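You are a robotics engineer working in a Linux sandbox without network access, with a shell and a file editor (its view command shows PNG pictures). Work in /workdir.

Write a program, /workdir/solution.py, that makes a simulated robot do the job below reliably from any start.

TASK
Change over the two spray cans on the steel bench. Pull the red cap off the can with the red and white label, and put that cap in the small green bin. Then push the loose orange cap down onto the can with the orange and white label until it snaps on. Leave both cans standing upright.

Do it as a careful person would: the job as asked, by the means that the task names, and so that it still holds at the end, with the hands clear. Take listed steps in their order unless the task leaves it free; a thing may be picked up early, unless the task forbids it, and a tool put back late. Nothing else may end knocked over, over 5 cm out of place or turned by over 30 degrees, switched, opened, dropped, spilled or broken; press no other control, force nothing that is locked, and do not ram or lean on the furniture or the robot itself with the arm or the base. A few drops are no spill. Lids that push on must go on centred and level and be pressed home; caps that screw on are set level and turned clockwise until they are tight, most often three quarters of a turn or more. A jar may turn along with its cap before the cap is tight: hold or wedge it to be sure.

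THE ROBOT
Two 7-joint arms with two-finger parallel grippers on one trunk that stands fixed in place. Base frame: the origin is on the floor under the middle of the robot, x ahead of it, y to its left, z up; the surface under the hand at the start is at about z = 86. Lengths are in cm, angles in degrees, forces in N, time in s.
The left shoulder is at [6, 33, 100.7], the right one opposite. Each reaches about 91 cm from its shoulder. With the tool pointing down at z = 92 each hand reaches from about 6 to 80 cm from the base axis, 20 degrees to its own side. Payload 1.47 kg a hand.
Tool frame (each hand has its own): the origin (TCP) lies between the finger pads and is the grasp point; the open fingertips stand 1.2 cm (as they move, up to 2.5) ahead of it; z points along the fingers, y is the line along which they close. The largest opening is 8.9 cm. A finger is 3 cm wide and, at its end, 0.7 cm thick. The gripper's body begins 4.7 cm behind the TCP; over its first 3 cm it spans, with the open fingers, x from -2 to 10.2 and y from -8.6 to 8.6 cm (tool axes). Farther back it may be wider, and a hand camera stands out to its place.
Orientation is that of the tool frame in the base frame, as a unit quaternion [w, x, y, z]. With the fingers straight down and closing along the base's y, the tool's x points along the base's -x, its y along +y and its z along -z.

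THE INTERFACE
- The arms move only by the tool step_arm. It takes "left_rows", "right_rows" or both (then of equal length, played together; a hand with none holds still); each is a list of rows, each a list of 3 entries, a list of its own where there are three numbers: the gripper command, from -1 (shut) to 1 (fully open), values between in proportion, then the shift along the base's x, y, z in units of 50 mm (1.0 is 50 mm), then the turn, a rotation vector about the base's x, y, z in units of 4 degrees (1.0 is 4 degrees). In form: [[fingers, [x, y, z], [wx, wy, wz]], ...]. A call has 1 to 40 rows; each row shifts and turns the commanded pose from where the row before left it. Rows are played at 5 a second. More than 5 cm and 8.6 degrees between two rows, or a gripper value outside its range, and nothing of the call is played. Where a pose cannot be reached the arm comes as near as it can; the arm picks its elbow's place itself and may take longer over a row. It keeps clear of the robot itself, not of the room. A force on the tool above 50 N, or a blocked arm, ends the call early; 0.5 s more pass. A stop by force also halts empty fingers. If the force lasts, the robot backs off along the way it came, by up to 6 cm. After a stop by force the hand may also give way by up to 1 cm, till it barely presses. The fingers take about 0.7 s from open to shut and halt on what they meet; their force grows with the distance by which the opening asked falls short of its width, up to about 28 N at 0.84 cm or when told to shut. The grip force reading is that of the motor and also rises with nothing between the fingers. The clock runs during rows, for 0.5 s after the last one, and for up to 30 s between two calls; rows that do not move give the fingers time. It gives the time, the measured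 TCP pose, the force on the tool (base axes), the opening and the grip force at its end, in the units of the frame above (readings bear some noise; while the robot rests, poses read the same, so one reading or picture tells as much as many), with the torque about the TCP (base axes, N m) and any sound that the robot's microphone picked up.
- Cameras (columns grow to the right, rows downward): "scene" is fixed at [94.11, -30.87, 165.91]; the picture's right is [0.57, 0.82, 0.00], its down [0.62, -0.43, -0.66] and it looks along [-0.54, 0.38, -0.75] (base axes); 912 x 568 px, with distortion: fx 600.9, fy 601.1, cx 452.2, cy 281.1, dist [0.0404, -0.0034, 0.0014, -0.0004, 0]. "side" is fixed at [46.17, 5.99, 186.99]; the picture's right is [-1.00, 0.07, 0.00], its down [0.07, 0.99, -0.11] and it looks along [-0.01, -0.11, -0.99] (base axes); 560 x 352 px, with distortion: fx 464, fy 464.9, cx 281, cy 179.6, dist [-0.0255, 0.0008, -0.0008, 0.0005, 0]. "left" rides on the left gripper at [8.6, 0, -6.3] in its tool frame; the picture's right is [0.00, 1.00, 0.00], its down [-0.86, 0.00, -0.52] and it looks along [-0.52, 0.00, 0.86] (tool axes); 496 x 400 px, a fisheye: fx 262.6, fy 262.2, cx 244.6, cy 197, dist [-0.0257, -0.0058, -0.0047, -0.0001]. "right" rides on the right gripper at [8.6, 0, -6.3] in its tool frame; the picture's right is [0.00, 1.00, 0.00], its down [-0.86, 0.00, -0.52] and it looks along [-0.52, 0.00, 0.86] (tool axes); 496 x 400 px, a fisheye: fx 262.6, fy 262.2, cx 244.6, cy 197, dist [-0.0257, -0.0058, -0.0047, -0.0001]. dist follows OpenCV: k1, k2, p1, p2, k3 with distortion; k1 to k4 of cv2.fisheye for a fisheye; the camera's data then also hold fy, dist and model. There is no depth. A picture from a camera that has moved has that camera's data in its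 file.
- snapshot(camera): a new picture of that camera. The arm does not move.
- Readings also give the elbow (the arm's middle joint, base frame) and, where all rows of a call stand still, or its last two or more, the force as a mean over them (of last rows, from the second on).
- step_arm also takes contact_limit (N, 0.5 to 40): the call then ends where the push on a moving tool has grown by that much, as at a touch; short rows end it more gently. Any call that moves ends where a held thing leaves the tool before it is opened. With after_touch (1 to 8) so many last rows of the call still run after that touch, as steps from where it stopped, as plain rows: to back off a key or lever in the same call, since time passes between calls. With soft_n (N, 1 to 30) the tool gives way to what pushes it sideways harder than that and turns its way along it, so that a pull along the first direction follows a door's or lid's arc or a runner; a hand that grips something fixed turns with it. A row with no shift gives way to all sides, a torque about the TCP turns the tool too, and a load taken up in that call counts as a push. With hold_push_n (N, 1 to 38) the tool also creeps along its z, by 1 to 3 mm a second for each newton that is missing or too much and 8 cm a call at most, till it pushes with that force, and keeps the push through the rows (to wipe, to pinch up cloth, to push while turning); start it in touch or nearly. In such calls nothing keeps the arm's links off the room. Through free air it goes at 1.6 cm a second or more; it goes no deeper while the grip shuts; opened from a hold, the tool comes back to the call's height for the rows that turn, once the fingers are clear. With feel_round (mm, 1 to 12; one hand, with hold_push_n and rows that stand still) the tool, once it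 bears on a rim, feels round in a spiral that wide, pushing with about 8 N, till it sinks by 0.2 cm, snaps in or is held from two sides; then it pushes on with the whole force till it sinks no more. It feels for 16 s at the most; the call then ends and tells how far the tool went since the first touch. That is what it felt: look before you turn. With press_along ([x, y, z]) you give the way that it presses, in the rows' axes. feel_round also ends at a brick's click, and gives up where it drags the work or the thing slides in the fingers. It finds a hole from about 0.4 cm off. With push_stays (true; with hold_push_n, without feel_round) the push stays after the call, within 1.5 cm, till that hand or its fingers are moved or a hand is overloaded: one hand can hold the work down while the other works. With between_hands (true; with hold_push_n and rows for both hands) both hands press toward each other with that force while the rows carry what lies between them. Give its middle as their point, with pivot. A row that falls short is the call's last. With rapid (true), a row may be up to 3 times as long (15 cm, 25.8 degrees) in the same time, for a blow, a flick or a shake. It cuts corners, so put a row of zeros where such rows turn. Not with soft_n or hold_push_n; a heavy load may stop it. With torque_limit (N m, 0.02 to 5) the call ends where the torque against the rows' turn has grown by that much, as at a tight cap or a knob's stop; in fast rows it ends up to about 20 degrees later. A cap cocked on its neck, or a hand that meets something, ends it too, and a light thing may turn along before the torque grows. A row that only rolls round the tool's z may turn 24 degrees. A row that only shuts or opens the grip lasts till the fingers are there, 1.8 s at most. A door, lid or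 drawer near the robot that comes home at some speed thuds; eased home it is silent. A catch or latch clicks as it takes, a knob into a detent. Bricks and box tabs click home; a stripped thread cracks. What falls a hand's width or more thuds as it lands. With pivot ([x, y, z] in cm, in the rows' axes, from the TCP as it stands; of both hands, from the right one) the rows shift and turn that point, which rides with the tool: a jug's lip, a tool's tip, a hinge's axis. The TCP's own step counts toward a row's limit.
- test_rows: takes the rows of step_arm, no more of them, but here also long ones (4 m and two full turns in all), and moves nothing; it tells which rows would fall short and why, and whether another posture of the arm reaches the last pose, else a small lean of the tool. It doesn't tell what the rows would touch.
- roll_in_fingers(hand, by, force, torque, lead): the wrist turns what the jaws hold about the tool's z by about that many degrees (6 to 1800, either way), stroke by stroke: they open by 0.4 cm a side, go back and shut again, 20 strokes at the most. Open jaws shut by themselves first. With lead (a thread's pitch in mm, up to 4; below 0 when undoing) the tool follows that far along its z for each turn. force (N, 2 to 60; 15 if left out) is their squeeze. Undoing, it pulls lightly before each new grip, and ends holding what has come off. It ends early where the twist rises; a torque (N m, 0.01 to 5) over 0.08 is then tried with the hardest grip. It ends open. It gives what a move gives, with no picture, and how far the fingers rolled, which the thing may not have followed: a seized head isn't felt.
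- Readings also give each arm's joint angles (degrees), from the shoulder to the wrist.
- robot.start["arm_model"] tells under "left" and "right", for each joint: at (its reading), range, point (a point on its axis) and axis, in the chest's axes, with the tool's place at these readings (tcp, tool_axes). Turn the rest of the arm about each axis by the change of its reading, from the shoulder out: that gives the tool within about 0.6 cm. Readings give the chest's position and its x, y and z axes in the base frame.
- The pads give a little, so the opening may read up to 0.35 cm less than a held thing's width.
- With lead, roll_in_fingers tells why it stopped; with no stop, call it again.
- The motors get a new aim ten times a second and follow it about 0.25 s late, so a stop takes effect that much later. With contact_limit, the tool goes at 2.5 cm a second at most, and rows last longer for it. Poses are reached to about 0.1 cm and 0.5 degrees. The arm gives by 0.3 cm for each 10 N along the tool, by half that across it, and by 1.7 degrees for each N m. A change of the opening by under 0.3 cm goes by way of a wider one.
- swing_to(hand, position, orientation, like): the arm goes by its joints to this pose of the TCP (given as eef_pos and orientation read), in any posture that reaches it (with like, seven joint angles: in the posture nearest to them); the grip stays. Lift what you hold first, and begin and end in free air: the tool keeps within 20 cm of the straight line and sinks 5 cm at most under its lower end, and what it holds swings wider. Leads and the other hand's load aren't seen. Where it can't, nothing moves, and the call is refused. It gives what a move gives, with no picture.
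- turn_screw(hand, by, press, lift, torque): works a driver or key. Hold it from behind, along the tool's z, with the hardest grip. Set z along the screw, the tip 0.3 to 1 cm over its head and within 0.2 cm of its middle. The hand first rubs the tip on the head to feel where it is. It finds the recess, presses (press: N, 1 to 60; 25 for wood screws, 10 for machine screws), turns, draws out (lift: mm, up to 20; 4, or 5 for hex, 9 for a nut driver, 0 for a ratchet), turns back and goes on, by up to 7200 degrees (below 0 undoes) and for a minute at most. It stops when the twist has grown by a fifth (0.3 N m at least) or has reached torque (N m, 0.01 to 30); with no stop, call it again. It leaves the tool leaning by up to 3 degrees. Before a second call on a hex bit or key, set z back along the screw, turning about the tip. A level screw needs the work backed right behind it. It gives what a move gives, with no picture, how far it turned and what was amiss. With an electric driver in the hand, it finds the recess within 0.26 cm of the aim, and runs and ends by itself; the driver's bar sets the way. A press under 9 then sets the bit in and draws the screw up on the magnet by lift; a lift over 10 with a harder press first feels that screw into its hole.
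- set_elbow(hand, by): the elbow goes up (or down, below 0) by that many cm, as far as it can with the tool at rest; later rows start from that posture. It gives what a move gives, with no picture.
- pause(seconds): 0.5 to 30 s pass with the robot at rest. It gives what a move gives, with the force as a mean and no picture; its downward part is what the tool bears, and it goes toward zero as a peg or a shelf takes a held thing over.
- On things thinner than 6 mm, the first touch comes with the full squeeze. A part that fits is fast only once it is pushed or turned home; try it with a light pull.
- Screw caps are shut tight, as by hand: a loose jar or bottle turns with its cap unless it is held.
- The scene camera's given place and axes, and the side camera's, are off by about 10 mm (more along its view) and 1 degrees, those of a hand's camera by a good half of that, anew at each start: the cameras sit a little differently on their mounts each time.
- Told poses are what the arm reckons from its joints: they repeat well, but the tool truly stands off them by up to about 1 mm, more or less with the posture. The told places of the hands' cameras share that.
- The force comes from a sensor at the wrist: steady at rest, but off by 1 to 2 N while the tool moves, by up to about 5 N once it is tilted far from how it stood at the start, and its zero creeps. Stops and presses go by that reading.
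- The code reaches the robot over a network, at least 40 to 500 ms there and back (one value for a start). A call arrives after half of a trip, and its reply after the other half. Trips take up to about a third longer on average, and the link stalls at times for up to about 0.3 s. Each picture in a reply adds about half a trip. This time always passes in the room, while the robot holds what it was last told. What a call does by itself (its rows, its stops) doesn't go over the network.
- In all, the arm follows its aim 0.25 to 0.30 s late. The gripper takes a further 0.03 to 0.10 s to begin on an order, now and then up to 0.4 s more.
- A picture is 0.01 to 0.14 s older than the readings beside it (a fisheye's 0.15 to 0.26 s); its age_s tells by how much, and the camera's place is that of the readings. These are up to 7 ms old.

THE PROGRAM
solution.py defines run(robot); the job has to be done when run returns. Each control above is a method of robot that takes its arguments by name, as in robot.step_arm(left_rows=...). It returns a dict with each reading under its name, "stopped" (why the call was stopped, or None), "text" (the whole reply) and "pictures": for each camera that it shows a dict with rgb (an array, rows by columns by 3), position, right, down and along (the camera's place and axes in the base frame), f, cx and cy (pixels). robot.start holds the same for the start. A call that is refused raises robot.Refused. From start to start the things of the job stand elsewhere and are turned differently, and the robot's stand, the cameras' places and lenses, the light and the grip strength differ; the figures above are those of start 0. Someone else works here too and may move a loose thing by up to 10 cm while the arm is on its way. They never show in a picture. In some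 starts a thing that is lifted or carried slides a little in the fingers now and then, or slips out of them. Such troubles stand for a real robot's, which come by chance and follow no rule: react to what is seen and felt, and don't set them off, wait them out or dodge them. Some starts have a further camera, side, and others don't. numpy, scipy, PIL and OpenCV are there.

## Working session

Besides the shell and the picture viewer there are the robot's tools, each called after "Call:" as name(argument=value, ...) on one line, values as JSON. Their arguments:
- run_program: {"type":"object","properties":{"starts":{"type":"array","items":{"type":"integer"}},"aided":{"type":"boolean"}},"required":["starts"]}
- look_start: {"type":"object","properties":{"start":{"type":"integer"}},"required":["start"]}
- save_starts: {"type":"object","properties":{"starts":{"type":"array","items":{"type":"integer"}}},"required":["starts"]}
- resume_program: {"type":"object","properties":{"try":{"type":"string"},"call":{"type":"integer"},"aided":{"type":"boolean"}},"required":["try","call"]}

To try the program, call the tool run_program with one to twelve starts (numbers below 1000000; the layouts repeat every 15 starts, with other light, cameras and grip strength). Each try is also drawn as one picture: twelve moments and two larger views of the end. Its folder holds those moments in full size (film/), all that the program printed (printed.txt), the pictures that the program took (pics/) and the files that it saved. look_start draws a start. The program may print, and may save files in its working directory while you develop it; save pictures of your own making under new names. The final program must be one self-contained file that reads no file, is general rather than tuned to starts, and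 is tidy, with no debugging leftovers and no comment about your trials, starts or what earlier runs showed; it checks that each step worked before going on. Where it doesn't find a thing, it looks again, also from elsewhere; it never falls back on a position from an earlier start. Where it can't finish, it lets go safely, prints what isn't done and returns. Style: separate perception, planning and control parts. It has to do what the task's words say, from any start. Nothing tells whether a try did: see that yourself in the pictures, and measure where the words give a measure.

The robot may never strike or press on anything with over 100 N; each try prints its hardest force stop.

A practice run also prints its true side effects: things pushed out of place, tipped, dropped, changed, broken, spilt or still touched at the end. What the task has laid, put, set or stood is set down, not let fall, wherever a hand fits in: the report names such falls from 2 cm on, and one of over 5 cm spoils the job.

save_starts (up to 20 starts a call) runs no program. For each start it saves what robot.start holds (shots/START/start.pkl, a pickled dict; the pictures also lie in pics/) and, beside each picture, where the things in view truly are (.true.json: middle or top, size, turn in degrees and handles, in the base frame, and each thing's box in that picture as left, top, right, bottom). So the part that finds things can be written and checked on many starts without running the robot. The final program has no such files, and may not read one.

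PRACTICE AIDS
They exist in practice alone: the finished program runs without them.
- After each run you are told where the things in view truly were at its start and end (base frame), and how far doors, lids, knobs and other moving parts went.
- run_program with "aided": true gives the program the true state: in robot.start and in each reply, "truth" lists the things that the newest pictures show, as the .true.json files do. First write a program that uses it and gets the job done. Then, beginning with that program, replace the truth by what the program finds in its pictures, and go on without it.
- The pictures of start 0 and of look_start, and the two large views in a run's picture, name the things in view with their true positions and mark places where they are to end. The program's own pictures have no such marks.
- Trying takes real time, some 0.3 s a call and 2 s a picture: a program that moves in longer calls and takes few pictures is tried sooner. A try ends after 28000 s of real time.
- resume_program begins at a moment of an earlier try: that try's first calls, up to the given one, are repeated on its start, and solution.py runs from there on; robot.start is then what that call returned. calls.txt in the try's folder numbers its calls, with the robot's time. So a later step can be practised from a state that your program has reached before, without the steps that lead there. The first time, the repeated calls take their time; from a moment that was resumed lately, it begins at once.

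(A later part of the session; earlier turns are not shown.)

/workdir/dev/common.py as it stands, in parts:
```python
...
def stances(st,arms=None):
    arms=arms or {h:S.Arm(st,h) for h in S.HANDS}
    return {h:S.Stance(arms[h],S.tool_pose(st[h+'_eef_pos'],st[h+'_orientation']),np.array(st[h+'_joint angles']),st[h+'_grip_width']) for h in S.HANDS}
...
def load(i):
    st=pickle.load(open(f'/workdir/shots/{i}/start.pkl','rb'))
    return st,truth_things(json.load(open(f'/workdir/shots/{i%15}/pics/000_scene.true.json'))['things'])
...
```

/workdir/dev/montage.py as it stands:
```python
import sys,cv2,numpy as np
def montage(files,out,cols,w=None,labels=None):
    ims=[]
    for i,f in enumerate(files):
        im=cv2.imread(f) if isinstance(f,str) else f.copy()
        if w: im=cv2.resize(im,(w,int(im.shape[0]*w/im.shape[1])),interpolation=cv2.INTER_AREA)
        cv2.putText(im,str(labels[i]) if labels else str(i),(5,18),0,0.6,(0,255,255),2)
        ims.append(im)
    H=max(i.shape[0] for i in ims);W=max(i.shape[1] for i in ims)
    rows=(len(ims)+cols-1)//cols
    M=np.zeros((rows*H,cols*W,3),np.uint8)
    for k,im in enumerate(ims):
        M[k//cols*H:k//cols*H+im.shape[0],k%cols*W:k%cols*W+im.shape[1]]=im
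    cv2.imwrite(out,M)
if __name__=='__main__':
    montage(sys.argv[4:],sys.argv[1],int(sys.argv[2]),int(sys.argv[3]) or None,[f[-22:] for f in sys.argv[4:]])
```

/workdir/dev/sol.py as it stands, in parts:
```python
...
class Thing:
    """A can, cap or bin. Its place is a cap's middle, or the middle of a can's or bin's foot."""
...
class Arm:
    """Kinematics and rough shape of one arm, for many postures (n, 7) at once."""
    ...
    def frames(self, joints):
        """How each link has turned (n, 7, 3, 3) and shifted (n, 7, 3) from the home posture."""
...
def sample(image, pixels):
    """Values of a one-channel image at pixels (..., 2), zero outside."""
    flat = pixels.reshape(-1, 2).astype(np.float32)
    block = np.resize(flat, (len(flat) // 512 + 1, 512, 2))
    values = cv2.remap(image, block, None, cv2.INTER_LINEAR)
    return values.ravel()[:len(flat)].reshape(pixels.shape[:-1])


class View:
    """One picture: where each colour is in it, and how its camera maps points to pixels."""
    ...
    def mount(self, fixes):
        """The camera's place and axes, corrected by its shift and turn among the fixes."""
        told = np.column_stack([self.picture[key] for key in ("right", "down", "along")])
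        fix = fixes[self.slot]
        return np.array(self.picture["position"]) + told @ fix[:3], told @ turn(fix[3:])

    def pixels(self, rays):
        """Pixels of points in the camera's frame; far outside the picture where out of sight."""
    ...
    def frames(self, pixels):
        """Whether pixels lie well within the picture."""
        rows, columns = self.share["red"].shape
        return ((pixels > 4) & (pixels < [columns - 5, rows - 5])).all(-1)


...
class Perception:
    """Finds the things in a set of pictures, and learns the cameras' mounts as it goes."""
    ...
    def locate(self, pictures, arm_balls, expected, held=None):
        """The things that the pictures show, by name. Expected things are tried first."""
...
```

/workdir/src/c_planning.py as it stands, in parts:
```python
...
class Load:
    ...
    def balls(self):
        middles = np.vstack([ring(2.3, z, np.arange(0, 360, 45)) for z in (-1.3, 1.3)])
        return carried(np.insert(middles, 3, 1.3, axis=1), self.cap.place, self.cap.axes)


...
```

```bash
cd /workdir && head -4 runs/007_start0/printed.txt | cut -c1-420; head -4 runs/007_start2/printed.txt | cut -c1-420; cut -c1-200 runs/007_start1/printed.txt | head -60
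```

```text
   LOOK0 0.9s | rcap [ 48.9  12.1 101.3] e0.10 | ocap [41.9  0.  88.3] e0.09 | gbin [70.1  8.3] e0.13 | rcan [49.  12.1] e0.10 | ocan [ 59.1 -14.8] e0.07
   t6.2 r n22 limNone [ 34.  -36.1 118.   45.3  -0.2  35. ] F [-0.2, -0.2, 1.1] w 8.88 J [  6 -65 -28 143  22  68 -62] 
   t10.7 l n24 limNone [ 34.6  30.4 119.1 -80.1  -0.1  49.2] F [-1.0, 1.1, -0.5] w 8.88 J [ 29 -46 -32 122  17  90 -76] {'stopped': 'stopped in row 19 (left hand): the arm was blocked (upper arm on something outside); the commanded pose is now the measured one', 'stops so far': 1, 'stopped in row 19 (left hand)': 'the arm was blocked (upper arm on something outside); the commanded pose is now the measured one'}
Trying again: the left hand didn't arrive: stopped in row 19 (left hand): the arm was blocked (upper arm on something outside); the commanded pose is now the measured one.
   LOOK0 1.0s | rcap [ 47.6  12.  101.3] e0.17 | ocap [42.2 -0.1 88.3] e0.18 | gbin [72.7  9.9] e0.41 | rcan [47.6 12. ] e0.22 | ocan [ 47.7 -10.2] e0.35
   t6.9 r n24 limNone [ 33.9 -35.9 118.   44.9   0.2  35. ] F [0.3, 0.2, 0.6] w 8.88 J [ -3 -61 -24 142  29  72 -68] 
   t11.6 l n24 limNone [ 34.7  30.2 118.3 -81.1  -0.2  49.9] F [0.0, 0.0, 0.1] w 8.88 J [ 31 -46 -33 122  16  89 -76] {'stopped': 'stopped in row 19 (left hand): the arm was blocked (upper arm on something outside); the commanded pose is now the measured one', 'stops so far': 1, 'stopped in row 19 (left hand)': 'the arm was blocked (upper arm on something outside); the commanded pose is now the measured one'}
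Trying again: the left hand didn't arrive: stopped in row 19 (left hand): the arm was blocked (upper arm on something outside); the commanded pose is now the measured one.
   LOOK0 1.0s | rcap [ 52.2  14.  101.3] e0.31 | ocap [36.7  0.2 88.3] e0.34 | gbin [69.4  9.3] e0.37 | rcan [52.1 14.1] e0.39 | ocan [ 50.3 -10.1] e0.32
   t6.7 r n24 limNone [ 34.  -36.  118.   45.    0.3  35.3] F [0.3, 0.2, 0.0] w 8.88 J [ -3 -61 -24 142  29  72 -68] 
   t12.4 l n24 limNone [ 34.1  36.  118.  -45.1  -0.1  34.9] F [0.2, 0.1, 0.1] w 8.88 J [ -5 -60 -23 142  30  72 -70] 
   LOOK1 0.2s | rcap [ 52.4  13.8 101.3] e0.04 | ocap [37.  -0.1 88.3] e24.46 | gbin [69.7  9. ] e0.04 | rcan [52.4 13.8] e0.00 | ocan [ 50.5 -10.3] e0.04
   t20.2 l n11 limNone [ 50.6  19.5 110.3 -72.5   0.1  13.3] F [0.2, 0.2, 0.3] w 8.88 J [  42  -20  -47  134   72   64 -116] 
   LOOK2 0.3s | rcap [ 52.4  13.8 101.3] e0.03 | ocap [37.  -0.  88.3] e0.05 | gbin [69.7  9. ] e0.02 | rcan [52.3 13.8] e0.07 | ocan [ 50.5 -10.3] e0.04
   t28.0 l n14 lim6.0 [ 50.5  20.   95.2 -72.1  -0.1   4.8] F [-0.1, 0.3, 0.1] w 8.88 J [  40   16  -57  139   96   96 -148] 
   LOOK3 0.2s | rcap [ 52.4  13.8 101.3] e0.05 | ocap [37.  -0.  88.3] e0.05 | gbin [69.7  9. ] e0.04 | rcan [52.4 13.8] e0.03 | ocan [ 50.5 -10.3] e0.01
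   t31.2 l n4 lim6.0 [ 51.5  16.6  95.4 -72.7  -0.1   4.8] F [-0.1, 0.3, 0.0] w 8.88 J [  43   16  -54  139  100   93 -146] 
   LOOK4 0.2s | rcap [ 52.4  13.8 101.3] e0.03 | ocap [36.9  0.  88.3] e0.05 | gbin [69.7  9.1] e0.06 | rcan [52.4 13.8] e0.02 | ocan [ 50.5 -10.3] e0.01
   t34.1 l n4 lim6.0 [ 52.4  13.7  95.2 -72.7  -0.2   5.3] F [0.0, 0.2, -0.2] w 8.88 J [  45   16  -52  137  104   89 -146] 
   LOOK5 0.2s | rcap [ 52.4  13.7 101.3] e0.09 | ocap [37.  -0.  88.3] e0.04 | gbin [69.7  9.1] e0.05 | rcan [52.4 13.9] e0.07 | ocan [ 50.5 -10.3] e0.02
   t36.4 l n3 limNone [ 52.4  13.8  95.2 -72.6  -0.2   5.3] F [0.0, 0.5, -0.1] w 6.56 J [  45   16  -52  137  104   89 -146] 
   t42.1 r n19 limNone [ 52.4  13.6 113.2  93.5  -0.   59.7] F [0.1, -0.1, -0.1] w 8.88 J [ 29  24  12  68  21  72 -58] 
   LOOK6 0.2s | rcap [ 52.5  13.7 101.3] e0.14 | ocap [36.9 -0.  88.3] e0.08 | gbin [69.7  9. ] e0.01 | rcan [52.3 13.8] e0.07 | ocan [ 50.5 -10.4] e0.14
   t46.2 r n6 lim6.0 [ 52.4  13.5 108.   93.4  -0.4  60. ] F [-0.1, 0.2, 0.3] w 8.88 J [ 28  22  12  78  22  63 -62] 
   LOOK7 0.2s | rcap [ 52.5  13.7 101.3] e0.14 | ocap [37.  -0.  88.3] e0.06 | gbin [69.7  9. ] e0.03 | rcan [52.3 13.8] e0.07 | ocan [ 50.5 -10.5] e0.15
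   t50.1 r n6 lim6.0 [ 52.5  13.5 102.3  93.5   0.1  60.3] F [0.0, 0.1, 0.2] w 8.88 J [ 28  23  12  86  23  56 -65] 
   LOOK8 0.8s | rcap [ 52.5  13.7 101.3] e0.16 | ocap [37.  -0.1 88.3] e0.07 | gbin [69.8  9. ] e0.06 | rcan [52.4 13.9] e0.06 | ocan [ 50.5 -10.4] e0.08
   t53.3 r n3 limNone [ 52.4  13.5 102.4  93.5   0.4  60. ] F [-0.8, -0.4, 0.3] w 6.48 J [ 28  23  13  86  24  56 -65] 
   t54.5 r n3 limNone [ 52.4  13.5 102.4  93.5   0.4  60. ] F [-1.0, -0.7, 0.4] w 6.48 J [ 28  23  13  86  24  56 -65] 
   t59.2 r n20 lim35.0 [ 52.5  13.5 107.8  93.5   0.3  59.9] F [0.0, -0.1, 0.1] w 6.48 J [ 28  23  13  78  22  64 -62] {'heard': 'pop'}
   t60.7 l n3 lim3.0 [ 52.4  13.7  95.2 -72.7  -0.2   5.3] F [0.2, 0.0, 0.0] w 6.56 J [  45   16  -51  137  104   89 -146] {'stopped': "stopped in row 3 (left hand): the force on the tool changed by a
   t62.1 l n3 limNone [ 52.4  13.7  95.2 -72.7  -0.2   5.3] F [-0.1, 0.0, 0.1] w 8.88 J [  45   16  -51  137  104   89 -146] 
   t64.2 l n7 limNone [ 50.5  19.9  95.2 -72.5  -0.3   5.3] F [-0.2, 0.0, -0.1] w 8.88 J [  39   15  -55  139   95   95 -147] 
   t67.9 l n14 limNone [ 34.   36.1 118.  -45.1   0.3  35. ] F [0.2, -0.1, -0.1] w 8.88 J [ -6 -60 -23 142  31  73 -71] 
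   LOOK9 0.3s | rcap [ 52.6  13.7 106.7] ax[-0.   -0.01  1.  ] e0.17 | ocap [37.  -0.1 88.3] e0.08 | gbin [69.7  9. ] e0.03 | rcan [52.4 13.8] e0.04 | ocan [ 50.5 -10.5] e0.16
   t70.3 r n3 limNone [ 52.5  13.5 107.8  93.5   0.3  59.9] F [-0.1, 0.1, 0.0] w 6.48 J [ 28  23  13  78  22  64 -62] 
   t75.7 r n21 limNone [69.5  8.9 96.9 15.3  0.  60.8] F [-0.1, 0.4, -0.1] w 6.48 J [ 43  41 -12  69  -4  43  23] 
   LOOK10 0.3s | rcap [69.8  9.1 95.8] ax[ 0.03 -0.01  1.  ] e0.07 | ocap [37.   0.  88.3] e0.03 | gbin [69.7  9. ] e0.04 | rcan [52.4 13.9] e0.05 | ocan [ 50.5 -10.4] e0.07
   t77.9 r n3 limNone [69.5  8.9 96.9 15.3  0.  60.8] F [0.2, 0.3, -0.4] w 6.48 J [ 43  41 -12  69  -4  43  23] 
   t79.0 r n2 limNone [69.4  8.9 96.9 15.3  0.  59.6] F [0.2, 0.1, -0.1] w 6.48 J [ 44  40 -12  71  -4  40  24] 
   t84.4 r n24 lim4.0 [69.5  8.9 89.9 15.3  0.  59.6] F [0.1, 0.2, 0.0] w 6.48 J [ 44  44 -12  76  -5  32  25] 
   t85.7 r n3 limNone [69.5  8.9 89.9 15.3  0.  59.6] F [0.3, 0.4, -0.2] w 6.48 J [ 44  44 -12  76  -5  32  25] 
   t87.1 r n3 limNone [69.5  8.9 89.9 14.8  0.  59.6] F [0.0, 0.3, -0.4] w 7.68 J [ 44  44 -12  76  -5  32  26] 
   t89.1 r n7 limNone [69.4  8.9 97.  14.8  0.  59.6] F [0.1, 0.1, -0.1] w 7.68 J [ 44  40 -12  71  -5  41  24] 
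   t90.6 r n3 limNone [69.5  8.9 97.  14.8  0.  59.6] F [0.1, 0.3, -0.1] w 8.88 J [ 44  40 -12  71  -5  41  24] 
   t96.2 r n23 limNone [ 34.  -36.  117.9  45.4  -0.3  34.8] F [0.3, 0.3, 0.0] w 8.88 J [ 37 -85 -36 144 -13  65 -31] 
   LOOK11 0.8s | rcap [69.9  9.2 88.3] e0.56 | ocap [37.  -0.  88.3] e34.02 | gbin [69.7  9. ] e0.05 | rcan [52.4 13.8] e0.06 | ocan [ 50.5 -10.3] e0.02
   LOOK12 0.8s | rcap [69.9  9.2 88.3] e0.55 | ocap [37.  -0.  88.3] e34.02 | gbin [69.7  9. ] e0.05 | rcan [52.4 13.8] e0.06 | ocan [ 50.5 -10.3] e0.03
   t104.2 r n17 limNone [ 37.   -0.1 100.1  89.6   0.   90. ] F [-0.5, -0.4, -0.1] w 8.88 J [ 73  -5 -25 116  -2  68 -41] 
   LOOK13 0.7s | rcap [69.9  9.2 88.3] e0.55 | ocap [37.  -0.1 88.3] e0.07 | gbin [69.8  9.1] e0.09 | rcan [52.5 13.8] e0.10 | ocan [ 50.6 -10.4] e0.14
   t108.6 r n6 lim6.0 [37.  -0.  94.6 90.1  0.  90. ] F [-0.1, -0.2, 0.1] w 8.88 J [ 72  -2 -25 123  -1  59 -42] 
   LOOK14 0.7s | rcap [69.9  9.2 88.3] e0.55 | ocap [37.  -0.  88.3] e0.06 | gbin [69.8  9. ] e0.07 | rcan [52.5 13.8] e0.08 | ocan [ 50.5 -10.4] e0.13
   t113.0 r n6 lim6.0 [37.1 -0.1 89.1 90.1  0.  90. ] F [-0.2, 0.1, 0.1] w 8.88 J [ 71   2 -25 128   1  50 -44] 
   LOOK15 0.7s | rcap [69.9  9.1 88.3] e0.54 | ocap [37.1 -0.  88.3] e0.08 | gbin [69.8  9. ] e0.07 | rcan [52.5 13.8] e0.07 | ocan [ 50.5 -10.4] e0.14
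   t116.0 r n3 limNone [37.1 -0.1 89.2 90.1  0.  90. ] F [-0.2, 0.0, 0.2] w 6.6 J [ 71   2 -25 128   1  50 -44] 
   t118.9 r n11 limNone [ 37.1  -0.1 100.2  90.1   0.   90. ] F [-0.2, -0.1, -0.1] w 6.6 J [ 70  -5 -22 116  -2  68 -42] 
   LOOK16 0.8s | rcap [69.9  9.1 88.3] e0.54 | ocap [37.2 -0.1 99.3] ax[0.02 0.   1.  ] e0.09 | gbin [69.8  9. ] e0.09 | rcan [52.5 13.8] e0.10 | ocan [ 50.5 -10.5] e0.16
   t121.6 r n3 limNone [ 37.1  -0.1 100.2  90.1   0.   90. ] F [0.0, 0.1, 0.0] w 6.6 J [ 70  -5 -22 116  -2  68 -42] 
   t125.8 r n16 limNone [ 50.5 -10.5 107.7  69.8   0.1  90.1] F [-0.2, 0.0, 0.0] w 6.6 J [ 56   5 -31  94   2  82 -45] 
   LOOK17 0.7s | rcap [69.9  9.2 88.3] e0.54 | ocap [ 50.6 -10.5 106.8] ax[0.02 0.   1.  ] e0.16 | gbin [69.8  9. ] e0.07 | rcan [52.5 13.8] e0.06 | ocan [ 50.5 -10.5] e0.15
   t128.4 r n3 limNone [ 50.5 -10.5 107.7  69.8   0.1  90.1] F [-0.2, -0.2, -0.1] w 6.6 J [ 56   5 -31  94   2  82 -45] 
   t129.5 r n2 limNone [ 50.4 -10.4 107.7  70.3  -0.4  89.7] F [-0.1, 0.0, -0.1] w 6.6 J [ 56   4 -31  95   2  81 -45] 
   t130.7 r n3 limNone [ 50.4 -10.4 107.7  70.3  -0.4  89.7] F [0.0, 0.0, 0.0] w 6.6 J [ 56   4 -31  95   2  81 -45] 
   t135.6 r n22 lim6.0 [ 50.5 -10.4 102.2  70.3  -0.5  89.7] F [0.0, 0.4, 1.1] w 6.6 J [ 56   4 -30 104   2  72 -45] {'stopped': "stopped in row 21 (right hand): the force on the tool changed by as mu
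   t136.8 r n3 limNone [ 50.4 -10.4 102.2  70.2  -0.5  89.7] F [-0.1, 0.0, 1.1] w 6.6 J [ 56   4 -30 104   2  72 -45] 
   t140.4 r n38 lim18.0 [ 50.4 -10.4 102.   70.3  -0.6  89.2] F [-0.6, -0.6, 1.0] w 6.6 J [ 55   4 -29 105   2  71 -45] {'stopped': "stopped in row 15 (right hand): the force on the tool changed by as
   t141.6 r n3 limNone [ 50.4 -10.4 102.1  70.3  -0.4  89.7] F [-0.1, 0.5, 1.2] w 6.6 J [ 55   4 -29 104   2  72 -45] 
   t143.1 r n3 limNone [ 50.4 -10.4 102.   70.3  -0.4  89.7] F [-0.1, -0.1, 0.3] w 7.68 J [ 55   4 -29 104   2  72 -45] 
```

View /workdir/runs/007_start0/film.png

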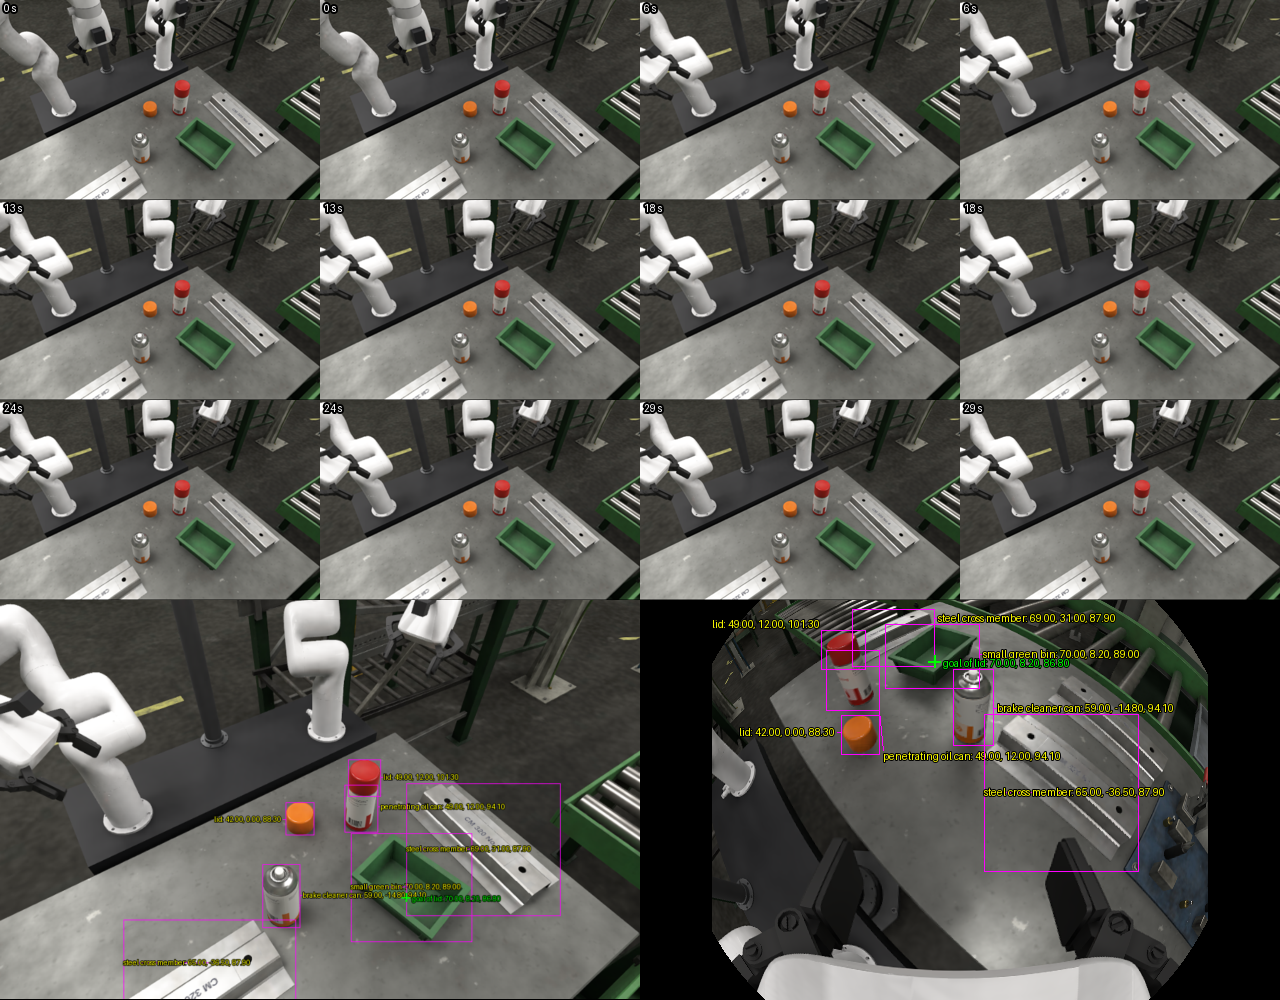

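```bash
cd /workdir/dev && cat > u5.py <<'E'
from common import *
rows=[]
for i in range(40):
    st,T=load(i)
    tr=[]
    for f in glob.glob(f'/workdir/shots/{i}/pics/*.true.json'): tr+=json.load(open(f))['things']
    mem=sorted({tuple(t['centre'][:2]) for t in tr if 'member' in t['name']},key=lambda c:-c[1])
    if i<15: print(i,mem,st['left_elbow'],st['right_elbow'],st['left_eef_pos'],st['right_eef_pos'],{t['name'] for t in tr}-{'lid','penetrating oil can','small green bin','brake cleaner can','steel cross member'})
    for c in('scene','side'):
        v=S.View(c,st['pictures'][c]); eye,ax=v.mount(np.zeros(24))
        pts=np.array([[x,y,z] for x in(-20,-10,0,10) for y in(40,50,60,70) for z in(90,105,120,135)],float)
        rows.append((v.frames(v.pixels((pts-eye)@ax)).mean(),i,c))
rows.sort(reverse=True); print(rows[:10])
montage([np.clip((cv2.imread(f'/workdir/shots/{i}/pics/000_{c}.png')/255.)**.6*255,0,255).astype(np.uint8) for _,i,c in rows[:6]],'m1.png',2,900,[str(r[1:]) for r in rows[:6]])
E
python3 u5.py
```

```text
0 [] [6.09, 38.2, 129.97] [5.7, -39.01, 129.92] [36.34, 14.71, 122.36] [36.05, -15.3, 121.81] set()
1 [] [4.61, 36.3, 130.29] [6.39, -34.1, 130.4] [35.69, 16.03, 124.6] [37.58, -10.92, 121.72] set()
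2 [] [5.82, 39.69, 129.71] [5.28, -35.09, 130.39] [36.43, 14.41, 119.19] [37.91, -10.11, 116.27] set()
3 [] [2.31, 39.3, 129.6] [4.4, -33.98, 130.38] [33.0, 21.09, 125.97] [31.14, -7.43, 123.77] set()
4 [(60.0, -31.5)] [4.7, 37.2, 130.1] [5.9, -33.41, 130.49] [35.01, 17.61, 125.89] [38.32, -7.93, 115.9] set()
5 [] [3.49, 36.99, 130.09] [4.58, -40.8, 129.39] [36.18, 15.05, 120.27] [35.8, -15.85, 118.39] set()
6 [] [4.1, 40.7, 129.39] [6.21, -37.1, 130.19] [35.36, 16.92, 119.62] [36.7, -13.82, 122.54] set()
7 [] [6.41, 42.8, 128.8] [5.81, -34.39, 130.42] [34.78, 17.99, 122.23] [37.61, -10.93, 120.33] set()
8 [] [5.49, 33.0, 130.5] [5.09, -41.42, 129.29] [31.25, 7.06, 125.6] [35.47, -16.73, 120.21] set()
9 [(57.0, 36.0)] [6.9, 48.51, 126.1] [6.71, -32.19, 130.4] [37.79, 26.7, 119.21] [38.37, -7.88, 119.43] set()
10 [] [3.09, 42.7, 128.7] [4.89, -39.41, 129.82] [34.74, 18.13, 117.42] [36.52, -14.17, 117.5] set()
11 [(59.9, 21.0)] [6.9, 32.79, 130.5] [4.41, -41.89, 129.09] [37.76, 10.27, 123.1] [34.6, -18.35, 121.42] set()
12 [] [5.9, 35.42, 130.4] [3.8, -43.1, 128.61] [37.52, 11.17, 119.67] [35.1, -17.33, 116.17] set()
13 [] [5.1, 33.41, 130.5] [5.89, -34.01, 130.51] [31.08, 64.24, 118.61] [38.06, -9.22, 117.76] set()
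14 [] [6.0, 35.39, 130.39] [4.9, -41.81, 129.11] [37.19, 12.17, 121.58] [35.46, -16.58, 119.01] set()
[(np.float64(0.75), 31, 'scene'), (np.float64(0.65625), 4, 'side'), (np.float64(0.625), 13, 'side'), (np.float64(0.609375), 13, 'scene'), (np.float64(0.609375), 6, 'scene'), (np.float64(0.578125), 37, 'scene'), (np.float64(0.578125), 35, 'scene'), (np.float64(0.578125), 9, 'scene'), (np.float64(0.546875), 38, 'scene'), (np.float64(0.53125), 23, 'scene')]
```

View /workdir/dev/m1.png

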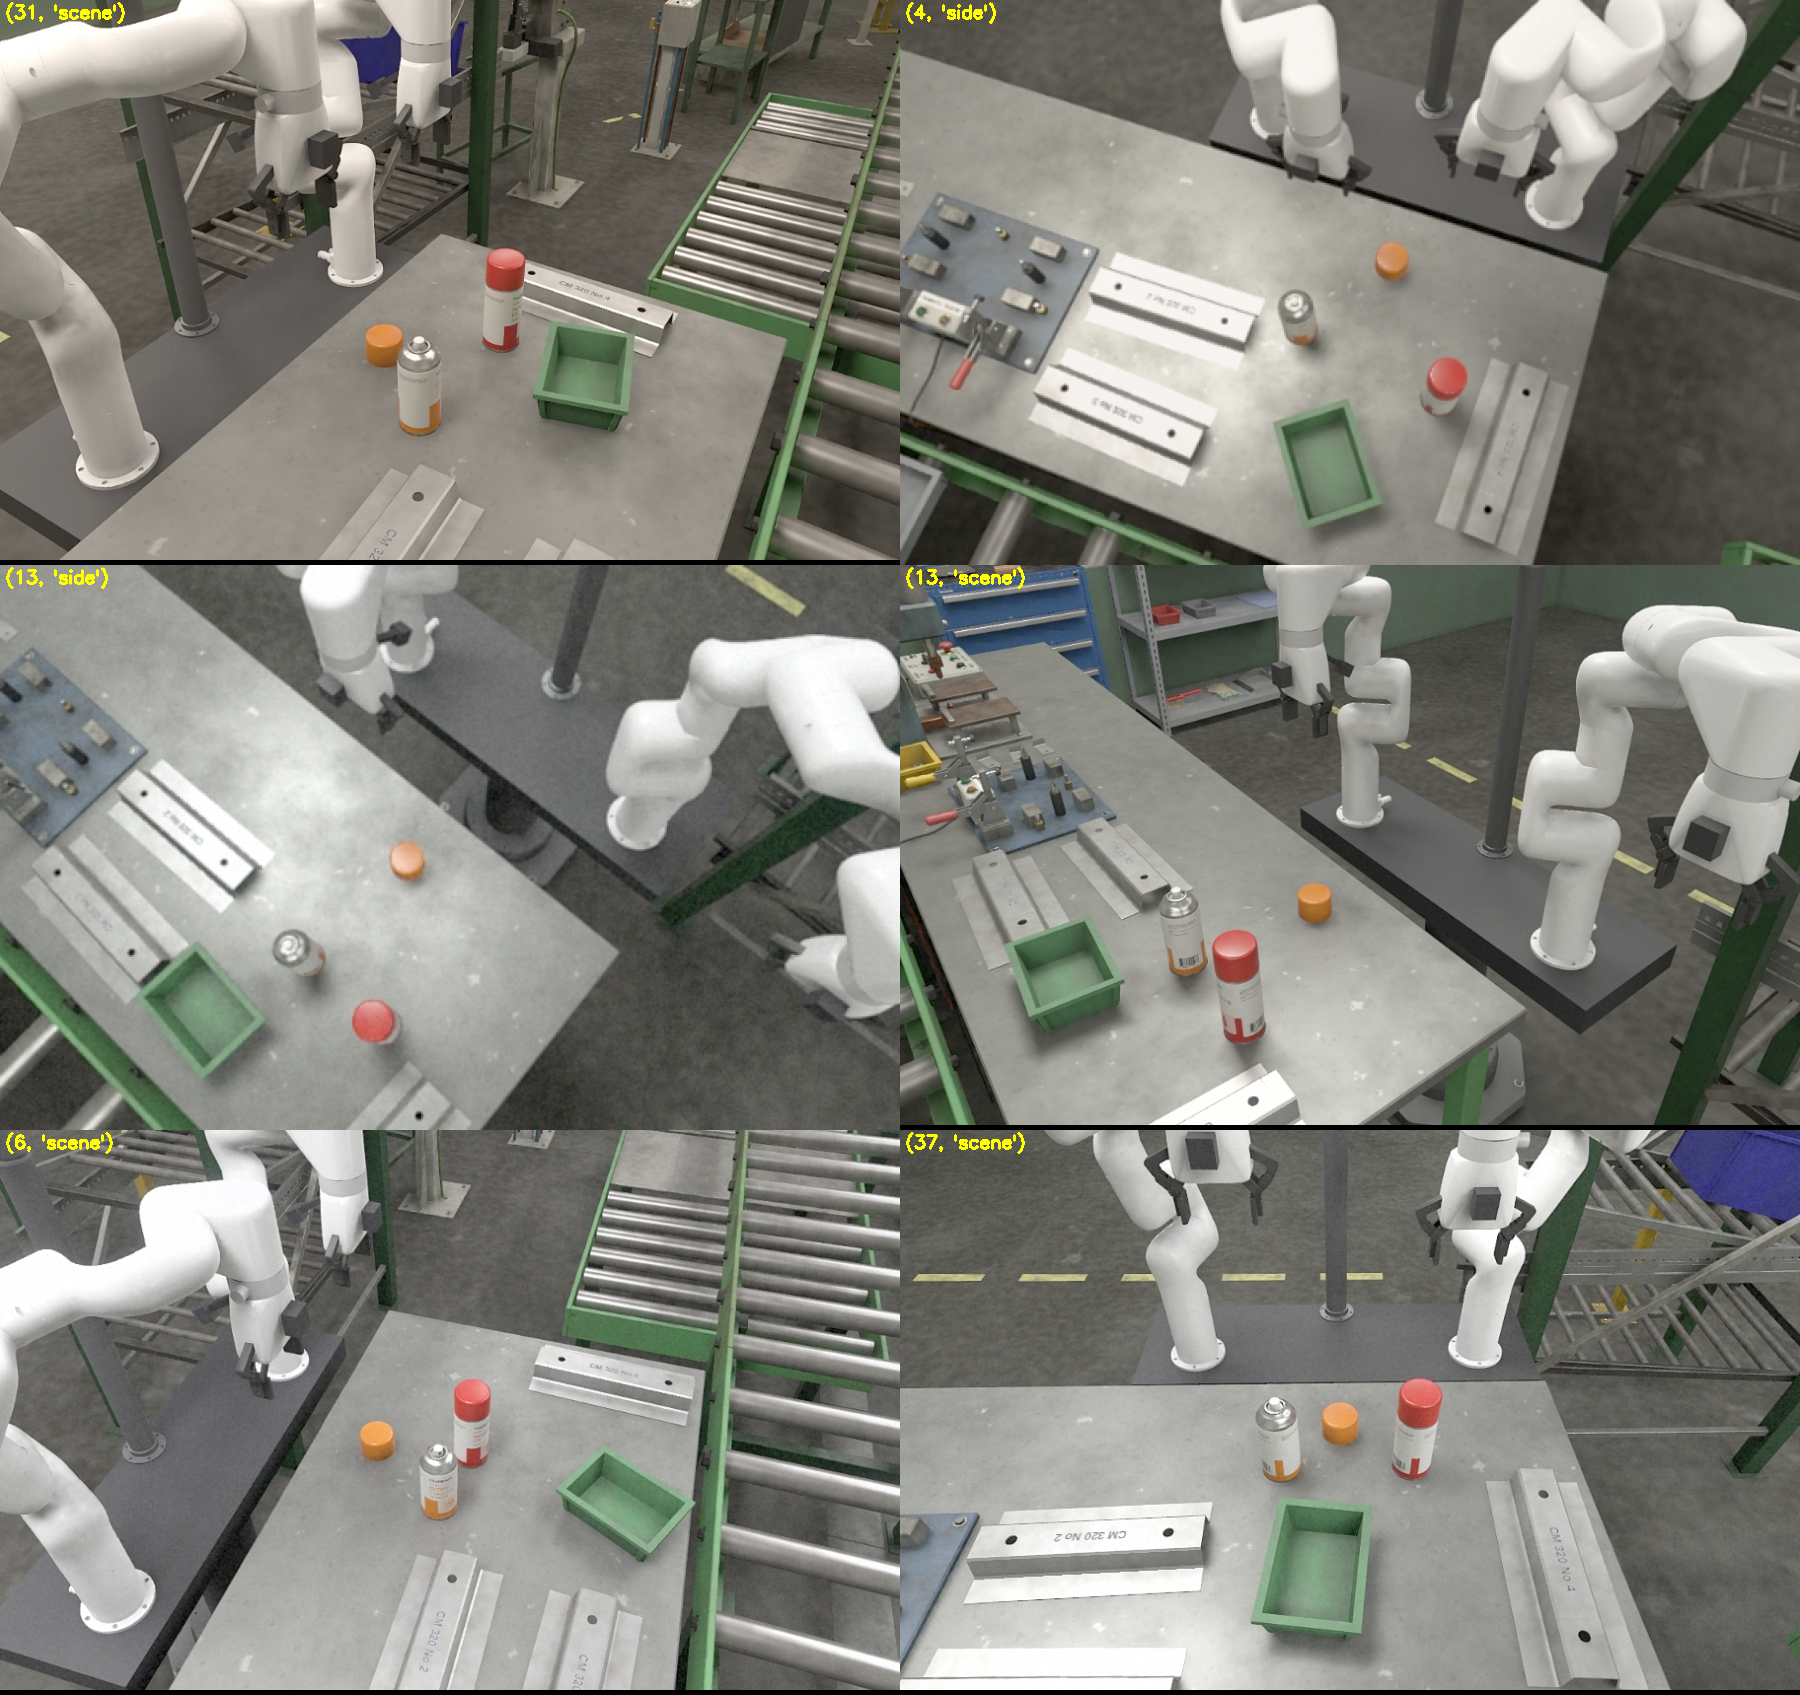

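```bash
cd /workdir/dev && cat > u6.py <<'E'
from common import *
xs=np.arange(-60,40,.5); ys=np.arange(20,110,.5)
G=np.stack(np.meshgrid(xs,ys,indexing='ij'),-1)
num=np.zeros(G.shape[:2]);den=num+1e-6
for i in range(40):
    st,T=load(i); off=T['orange cap'].place[:2]-[42,0]
    if i<15: print(i,off)
    P=S.Perception(); P.locate(st['pictures'],np.vstack([s.balls() for s in stances(st).values()]),{})
    for v in P.views:
        eye,ax=v.mount(P.fixes); rgb=v.picture['rgb'].astype(np.float32)
        g=((rgb[...,1]>1.25*rgb[...,0])&(rgb[...,1]>1.25*rgb[...,2])).astype(np.float32); notarm=(rgb.min(-1)<110).astype(np.float32)
        for z in range(70,140,5):
            px=v.pixels((np.concatenate([G+off,np.full(G.shape[:2]+(1,),z)],-1)-eye)@ax)
            w=v.frames(px)*S.sample(notarm,px); num+=w*S.sample(g,px); den+=w
f=num/den; m=f>0.7
print(f.max(),G[m].min(0),G[m].max(0))
cv2.imwrite('m1.png',cv2.resize((f*255).astype(np.uint8),None,fx=3,fy=3))
L=pickle.load(open('/workdir/runs/007_start0/log.pkl','rb')); A=S.Arm(L['start'],'left')
for k,r in L['calls'][1:4]: print(r['left_elbow'],r['stopped'][:90])
L=pickle.load(open('/workdir/runs/007_start1/log.pkl','rb'))
print([r['left_elbow'] for k,r in L['calls'][1:4]],[r['right_elbow'] for k,r in L['calls'][-1:]])
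E
python3 u6.py
```

```text
0 [0. 0.]
1 [-5.  0.]
2 [0. 0.]
3 [0. 5.]
4 [-5.  5.]
5 [0. 0.]
6 [0. 5.]
7 [0. 0.]
8 [-5. -5.]
9 [0. 5.]
10 [0. 0.]
11 [-10. -10.]
12 [-10. -10.]
13 [5. 5.]
14 [0. 0.]
0.7572149168862324 [-14.5  54.5] [-12.   56.5]
[-8.39, 44.2, 124.21] stopped in row 19 (left hand): the arm was blocked (upper arm on something outside); the c
[-7.8, 43.9, 124.8] stopped in row 3 (left hand): the arm was blocked (forearm on something outside); the comm
[-8.4, 43.71, 124.41] stopped in row 3 (left hand): the arm was blocked (forearm on something outside); the comm
[[-17.19, 33.21, 119.42], [3.5, 40.4, 129.4], [17.19, 29.32, 128.01]] [[-17.12, -48.8, 110.8]]
```

```bash
cd /workdir/dev && cat >> common.py <<'E'
def takes(run):
    """Looks of a logged run, with their pictures and readings."""
    d=f'/workdir/runs/{run}'; L=pickle.load(open(d+'/log.pkl','rb'))
    files=[f for f in sorted(glob.glob(d+'/pics/*.png')) if '/000_' not in f]
    for t in L['takes']:
        for c,p in t['pictures'].items():
            f=files[p['n']-1] if 'n' in p else f'{d}/pics/000_{c}.png'; assert c in f
            p['rgb']=cv2.imread(f)[...,::-1].copy(); p['file']=f
        t['reading']=L['calls'][t['call']-1][1] if t['call'] else L['start']; t['start']=L['start']
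        for k in('expected','found'): t[k]={n:S.Thing(**v) for n,v in t[k].items()}
    return L['takes']
E
cat > carve.py <<'E'
from common import *
obs=[]
def add(pics,fixes,start,reading):
    for c,p in pics.items():
        if c not in('scene','side'): continue
        v=S.View(c,p); g=cv2.GaussianBlur(p['rgb'].astype(np.float32).min(-1),(0,0),.7); g/=np.percentile(g,99.5)
        for h in S.HANDS:
            A=S.Arm(start,h); R,t=A.frames(np.array(reading[h+'_joint angles'])[None]); R,t=R[0],t[0]
            P=(R@A.points[...,None])[...,0]+t; H=(R@A.hinges[...,None])[...,0]
            key=(tuple(p['position']),tuple((P[4]/3).round()),tuple((P[3]/3).round()))
            if key in seen: continue
            seen.add(key); v.share={'red':g}; v.strength=None; obs.append((v,v.mount(fixes),g,P,H))
seen=set()
for i in range(40):
    st,T=load(i); P=S.Perception(); P.locate(st['pictures'],np.vstack([s.balls() for s in stances(st).values()]),{}); add(st['pictures'],P.fixes,st,st)
for run in sys.argv[1:]:
    tk=takes(run)
    for t in tk: add(t['pictures'],tk[-1]['fixes'],t['start'],t['reading'])
out=[];vols={}
for name,o,a,b,r1 in(('upper',3,2,3,(-10,22)),('fore',4,4,3,(10,44)),('link4',4,4,5,(-8,22)),('link5',4,6,5,(-14,10))):
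    u=np.arange(r1[0],r1[1],.5); w=np.arange(-15,15,.5); G=np.stack(np.meshgrid(u,w,w,indexing='ij'),-1); vals=[]
    for v,(eye,ax),g,P,H in obs:
        F=np.stack([H[a],H[b],np.cross(H[a],H[b])]); px=v.pixels((G@F+P[o]-eye)@ax); ok=v.frames(px)
        if ok.mean()>.1: vals.append(np.where(ok,S.sample(g,px),np.nan).astype(np.float16))
    vals=np.array(vals); n=(~np.isnan(vals)).sum(0); dark=(vals<0.42).sum(0)/np.maximum(n,1); print(name,len(vals),np.median(n))
    occ=np.clip(1-dark*5,0,1)*(n>=3); vols[name]=(G,occ)
    for axn in(1,2,0):
        im=np.zeros((70,60),np.float32); pr=occ.max(axn); im[:pr.shape[0]]=pr[:70]; im=cv2.cvtColor(cv2.resize((im*255).astype(np.uint8),None,fx=5,fy=5),cv2.COLOR_GRAY2BGR)
        for k in range(-15,45,5):
            cv2.line(im,((k+15)*10,0),((k+15)*10,350),(0,0,255) if k==0 else (120,60,0),1); y=int((k-(r1[0] if axn else -15))*10); cv2.line(im,(0,y),(300,y),(0,0,255) if k in(0,30) else (120,60,0),1)
        out.append((im,name+['  e2 down,e3 right','  e1 down,e3 right','  e1 down,e2 right'][axn]))
pickle.dump(vols,open('vols.pkl','wb'))
montage([o[0] for o in out],'m1.png',6,None,[o[1] for o in out])
E
python3 carve.py 007_start1 007_start3
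```

```text
upper 117 43.0
fore 134 77.0
link4 172 93.0
link5 164 93.0
```

View /workdir/dev/m1.png

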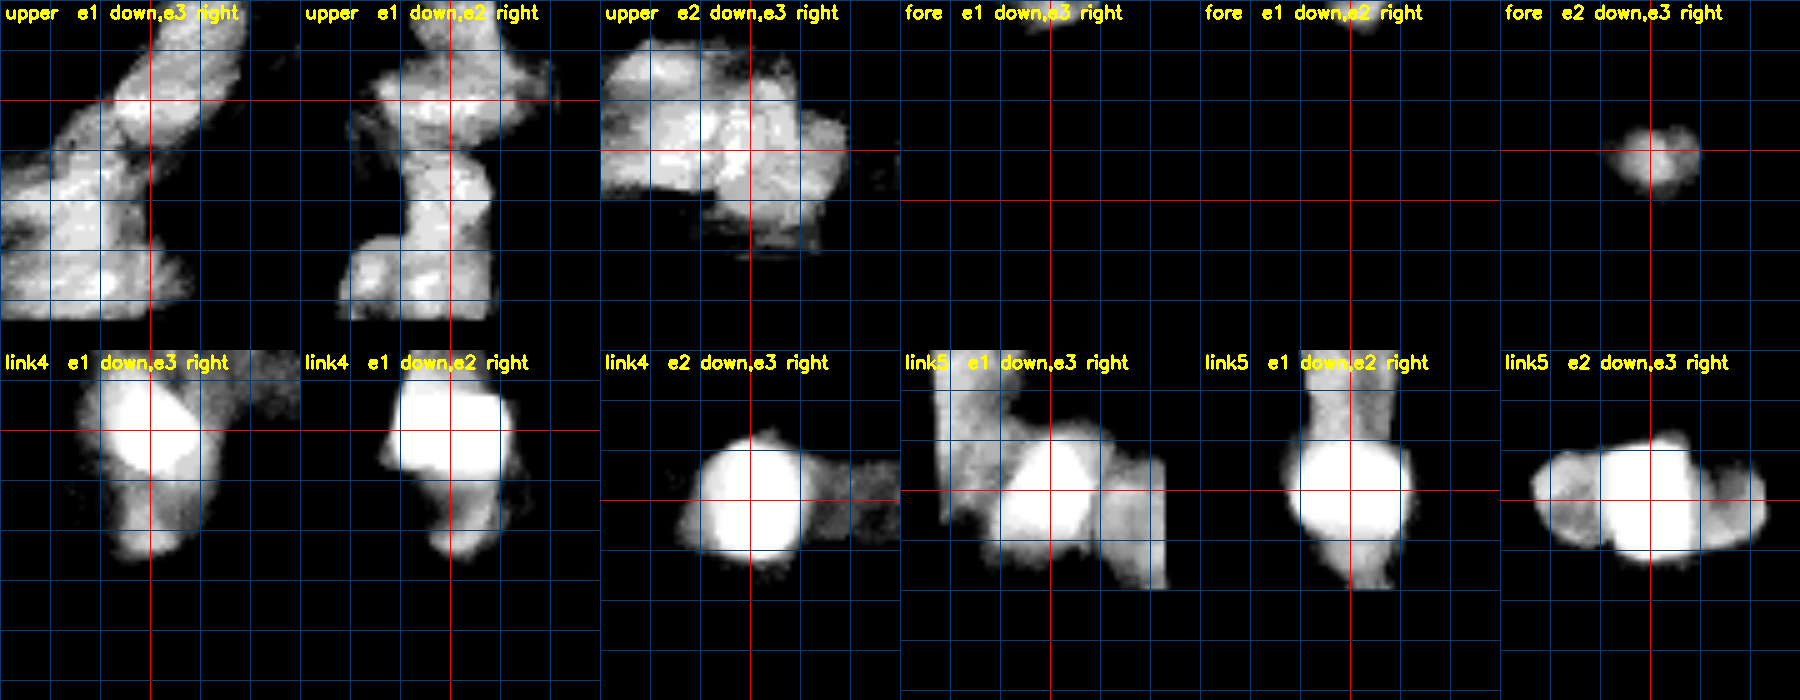

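```bash
cd /workdir/dev && python3 - <<'E'
s=open('carve.py').read()
s=s.replace("            key=(","            tcp=R[6]@A.tcp+t[6]\n            for j,d in((2,P[0]-P[3]),(4,P[3]-P[4]),(6,tcp-P[4])): H[j]*=np.sign(H[j]@d)\n            key=(")
open('carve.py','w').write(s)
E
python3 carve.py 007_start1 007_start3
```

```text
upper 143 59.0
fore 105 32.0
link4 162 76.0
link5 153 80.0
```

View /workdir/dev/m1.png

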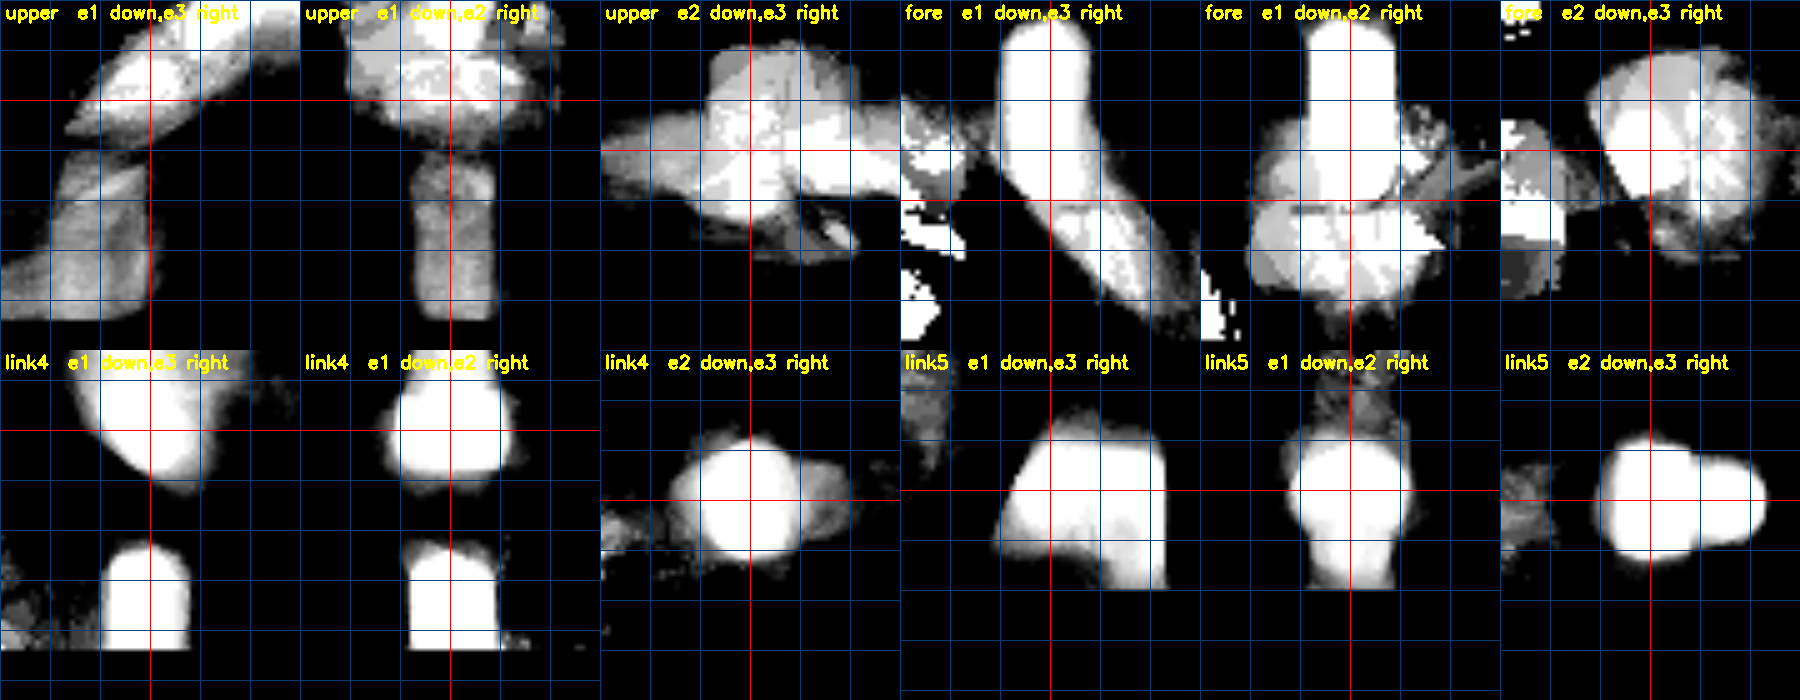

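```bash
cd /workdir/dev && python3 - <<'E'
s=open('carve.py').read()
s=s.replace("obs.append((v,v.mount(fixes),g,P,H))","obs.append((v,v.mount(fixes),g,P,H,1 if h=='left' else -1))").replace("g,P,H in obs","g,P,H,sg in obs").replace("[H[a],H[b],np","[H[a],sg*H[b],np")
open('carve.py','w').write(s)
E
python3 carve.py 007_start1 007_start3
```

```text
upper 143 58.0
fore 105 33.0
link4 163 76.0
link5 151 80.0
```

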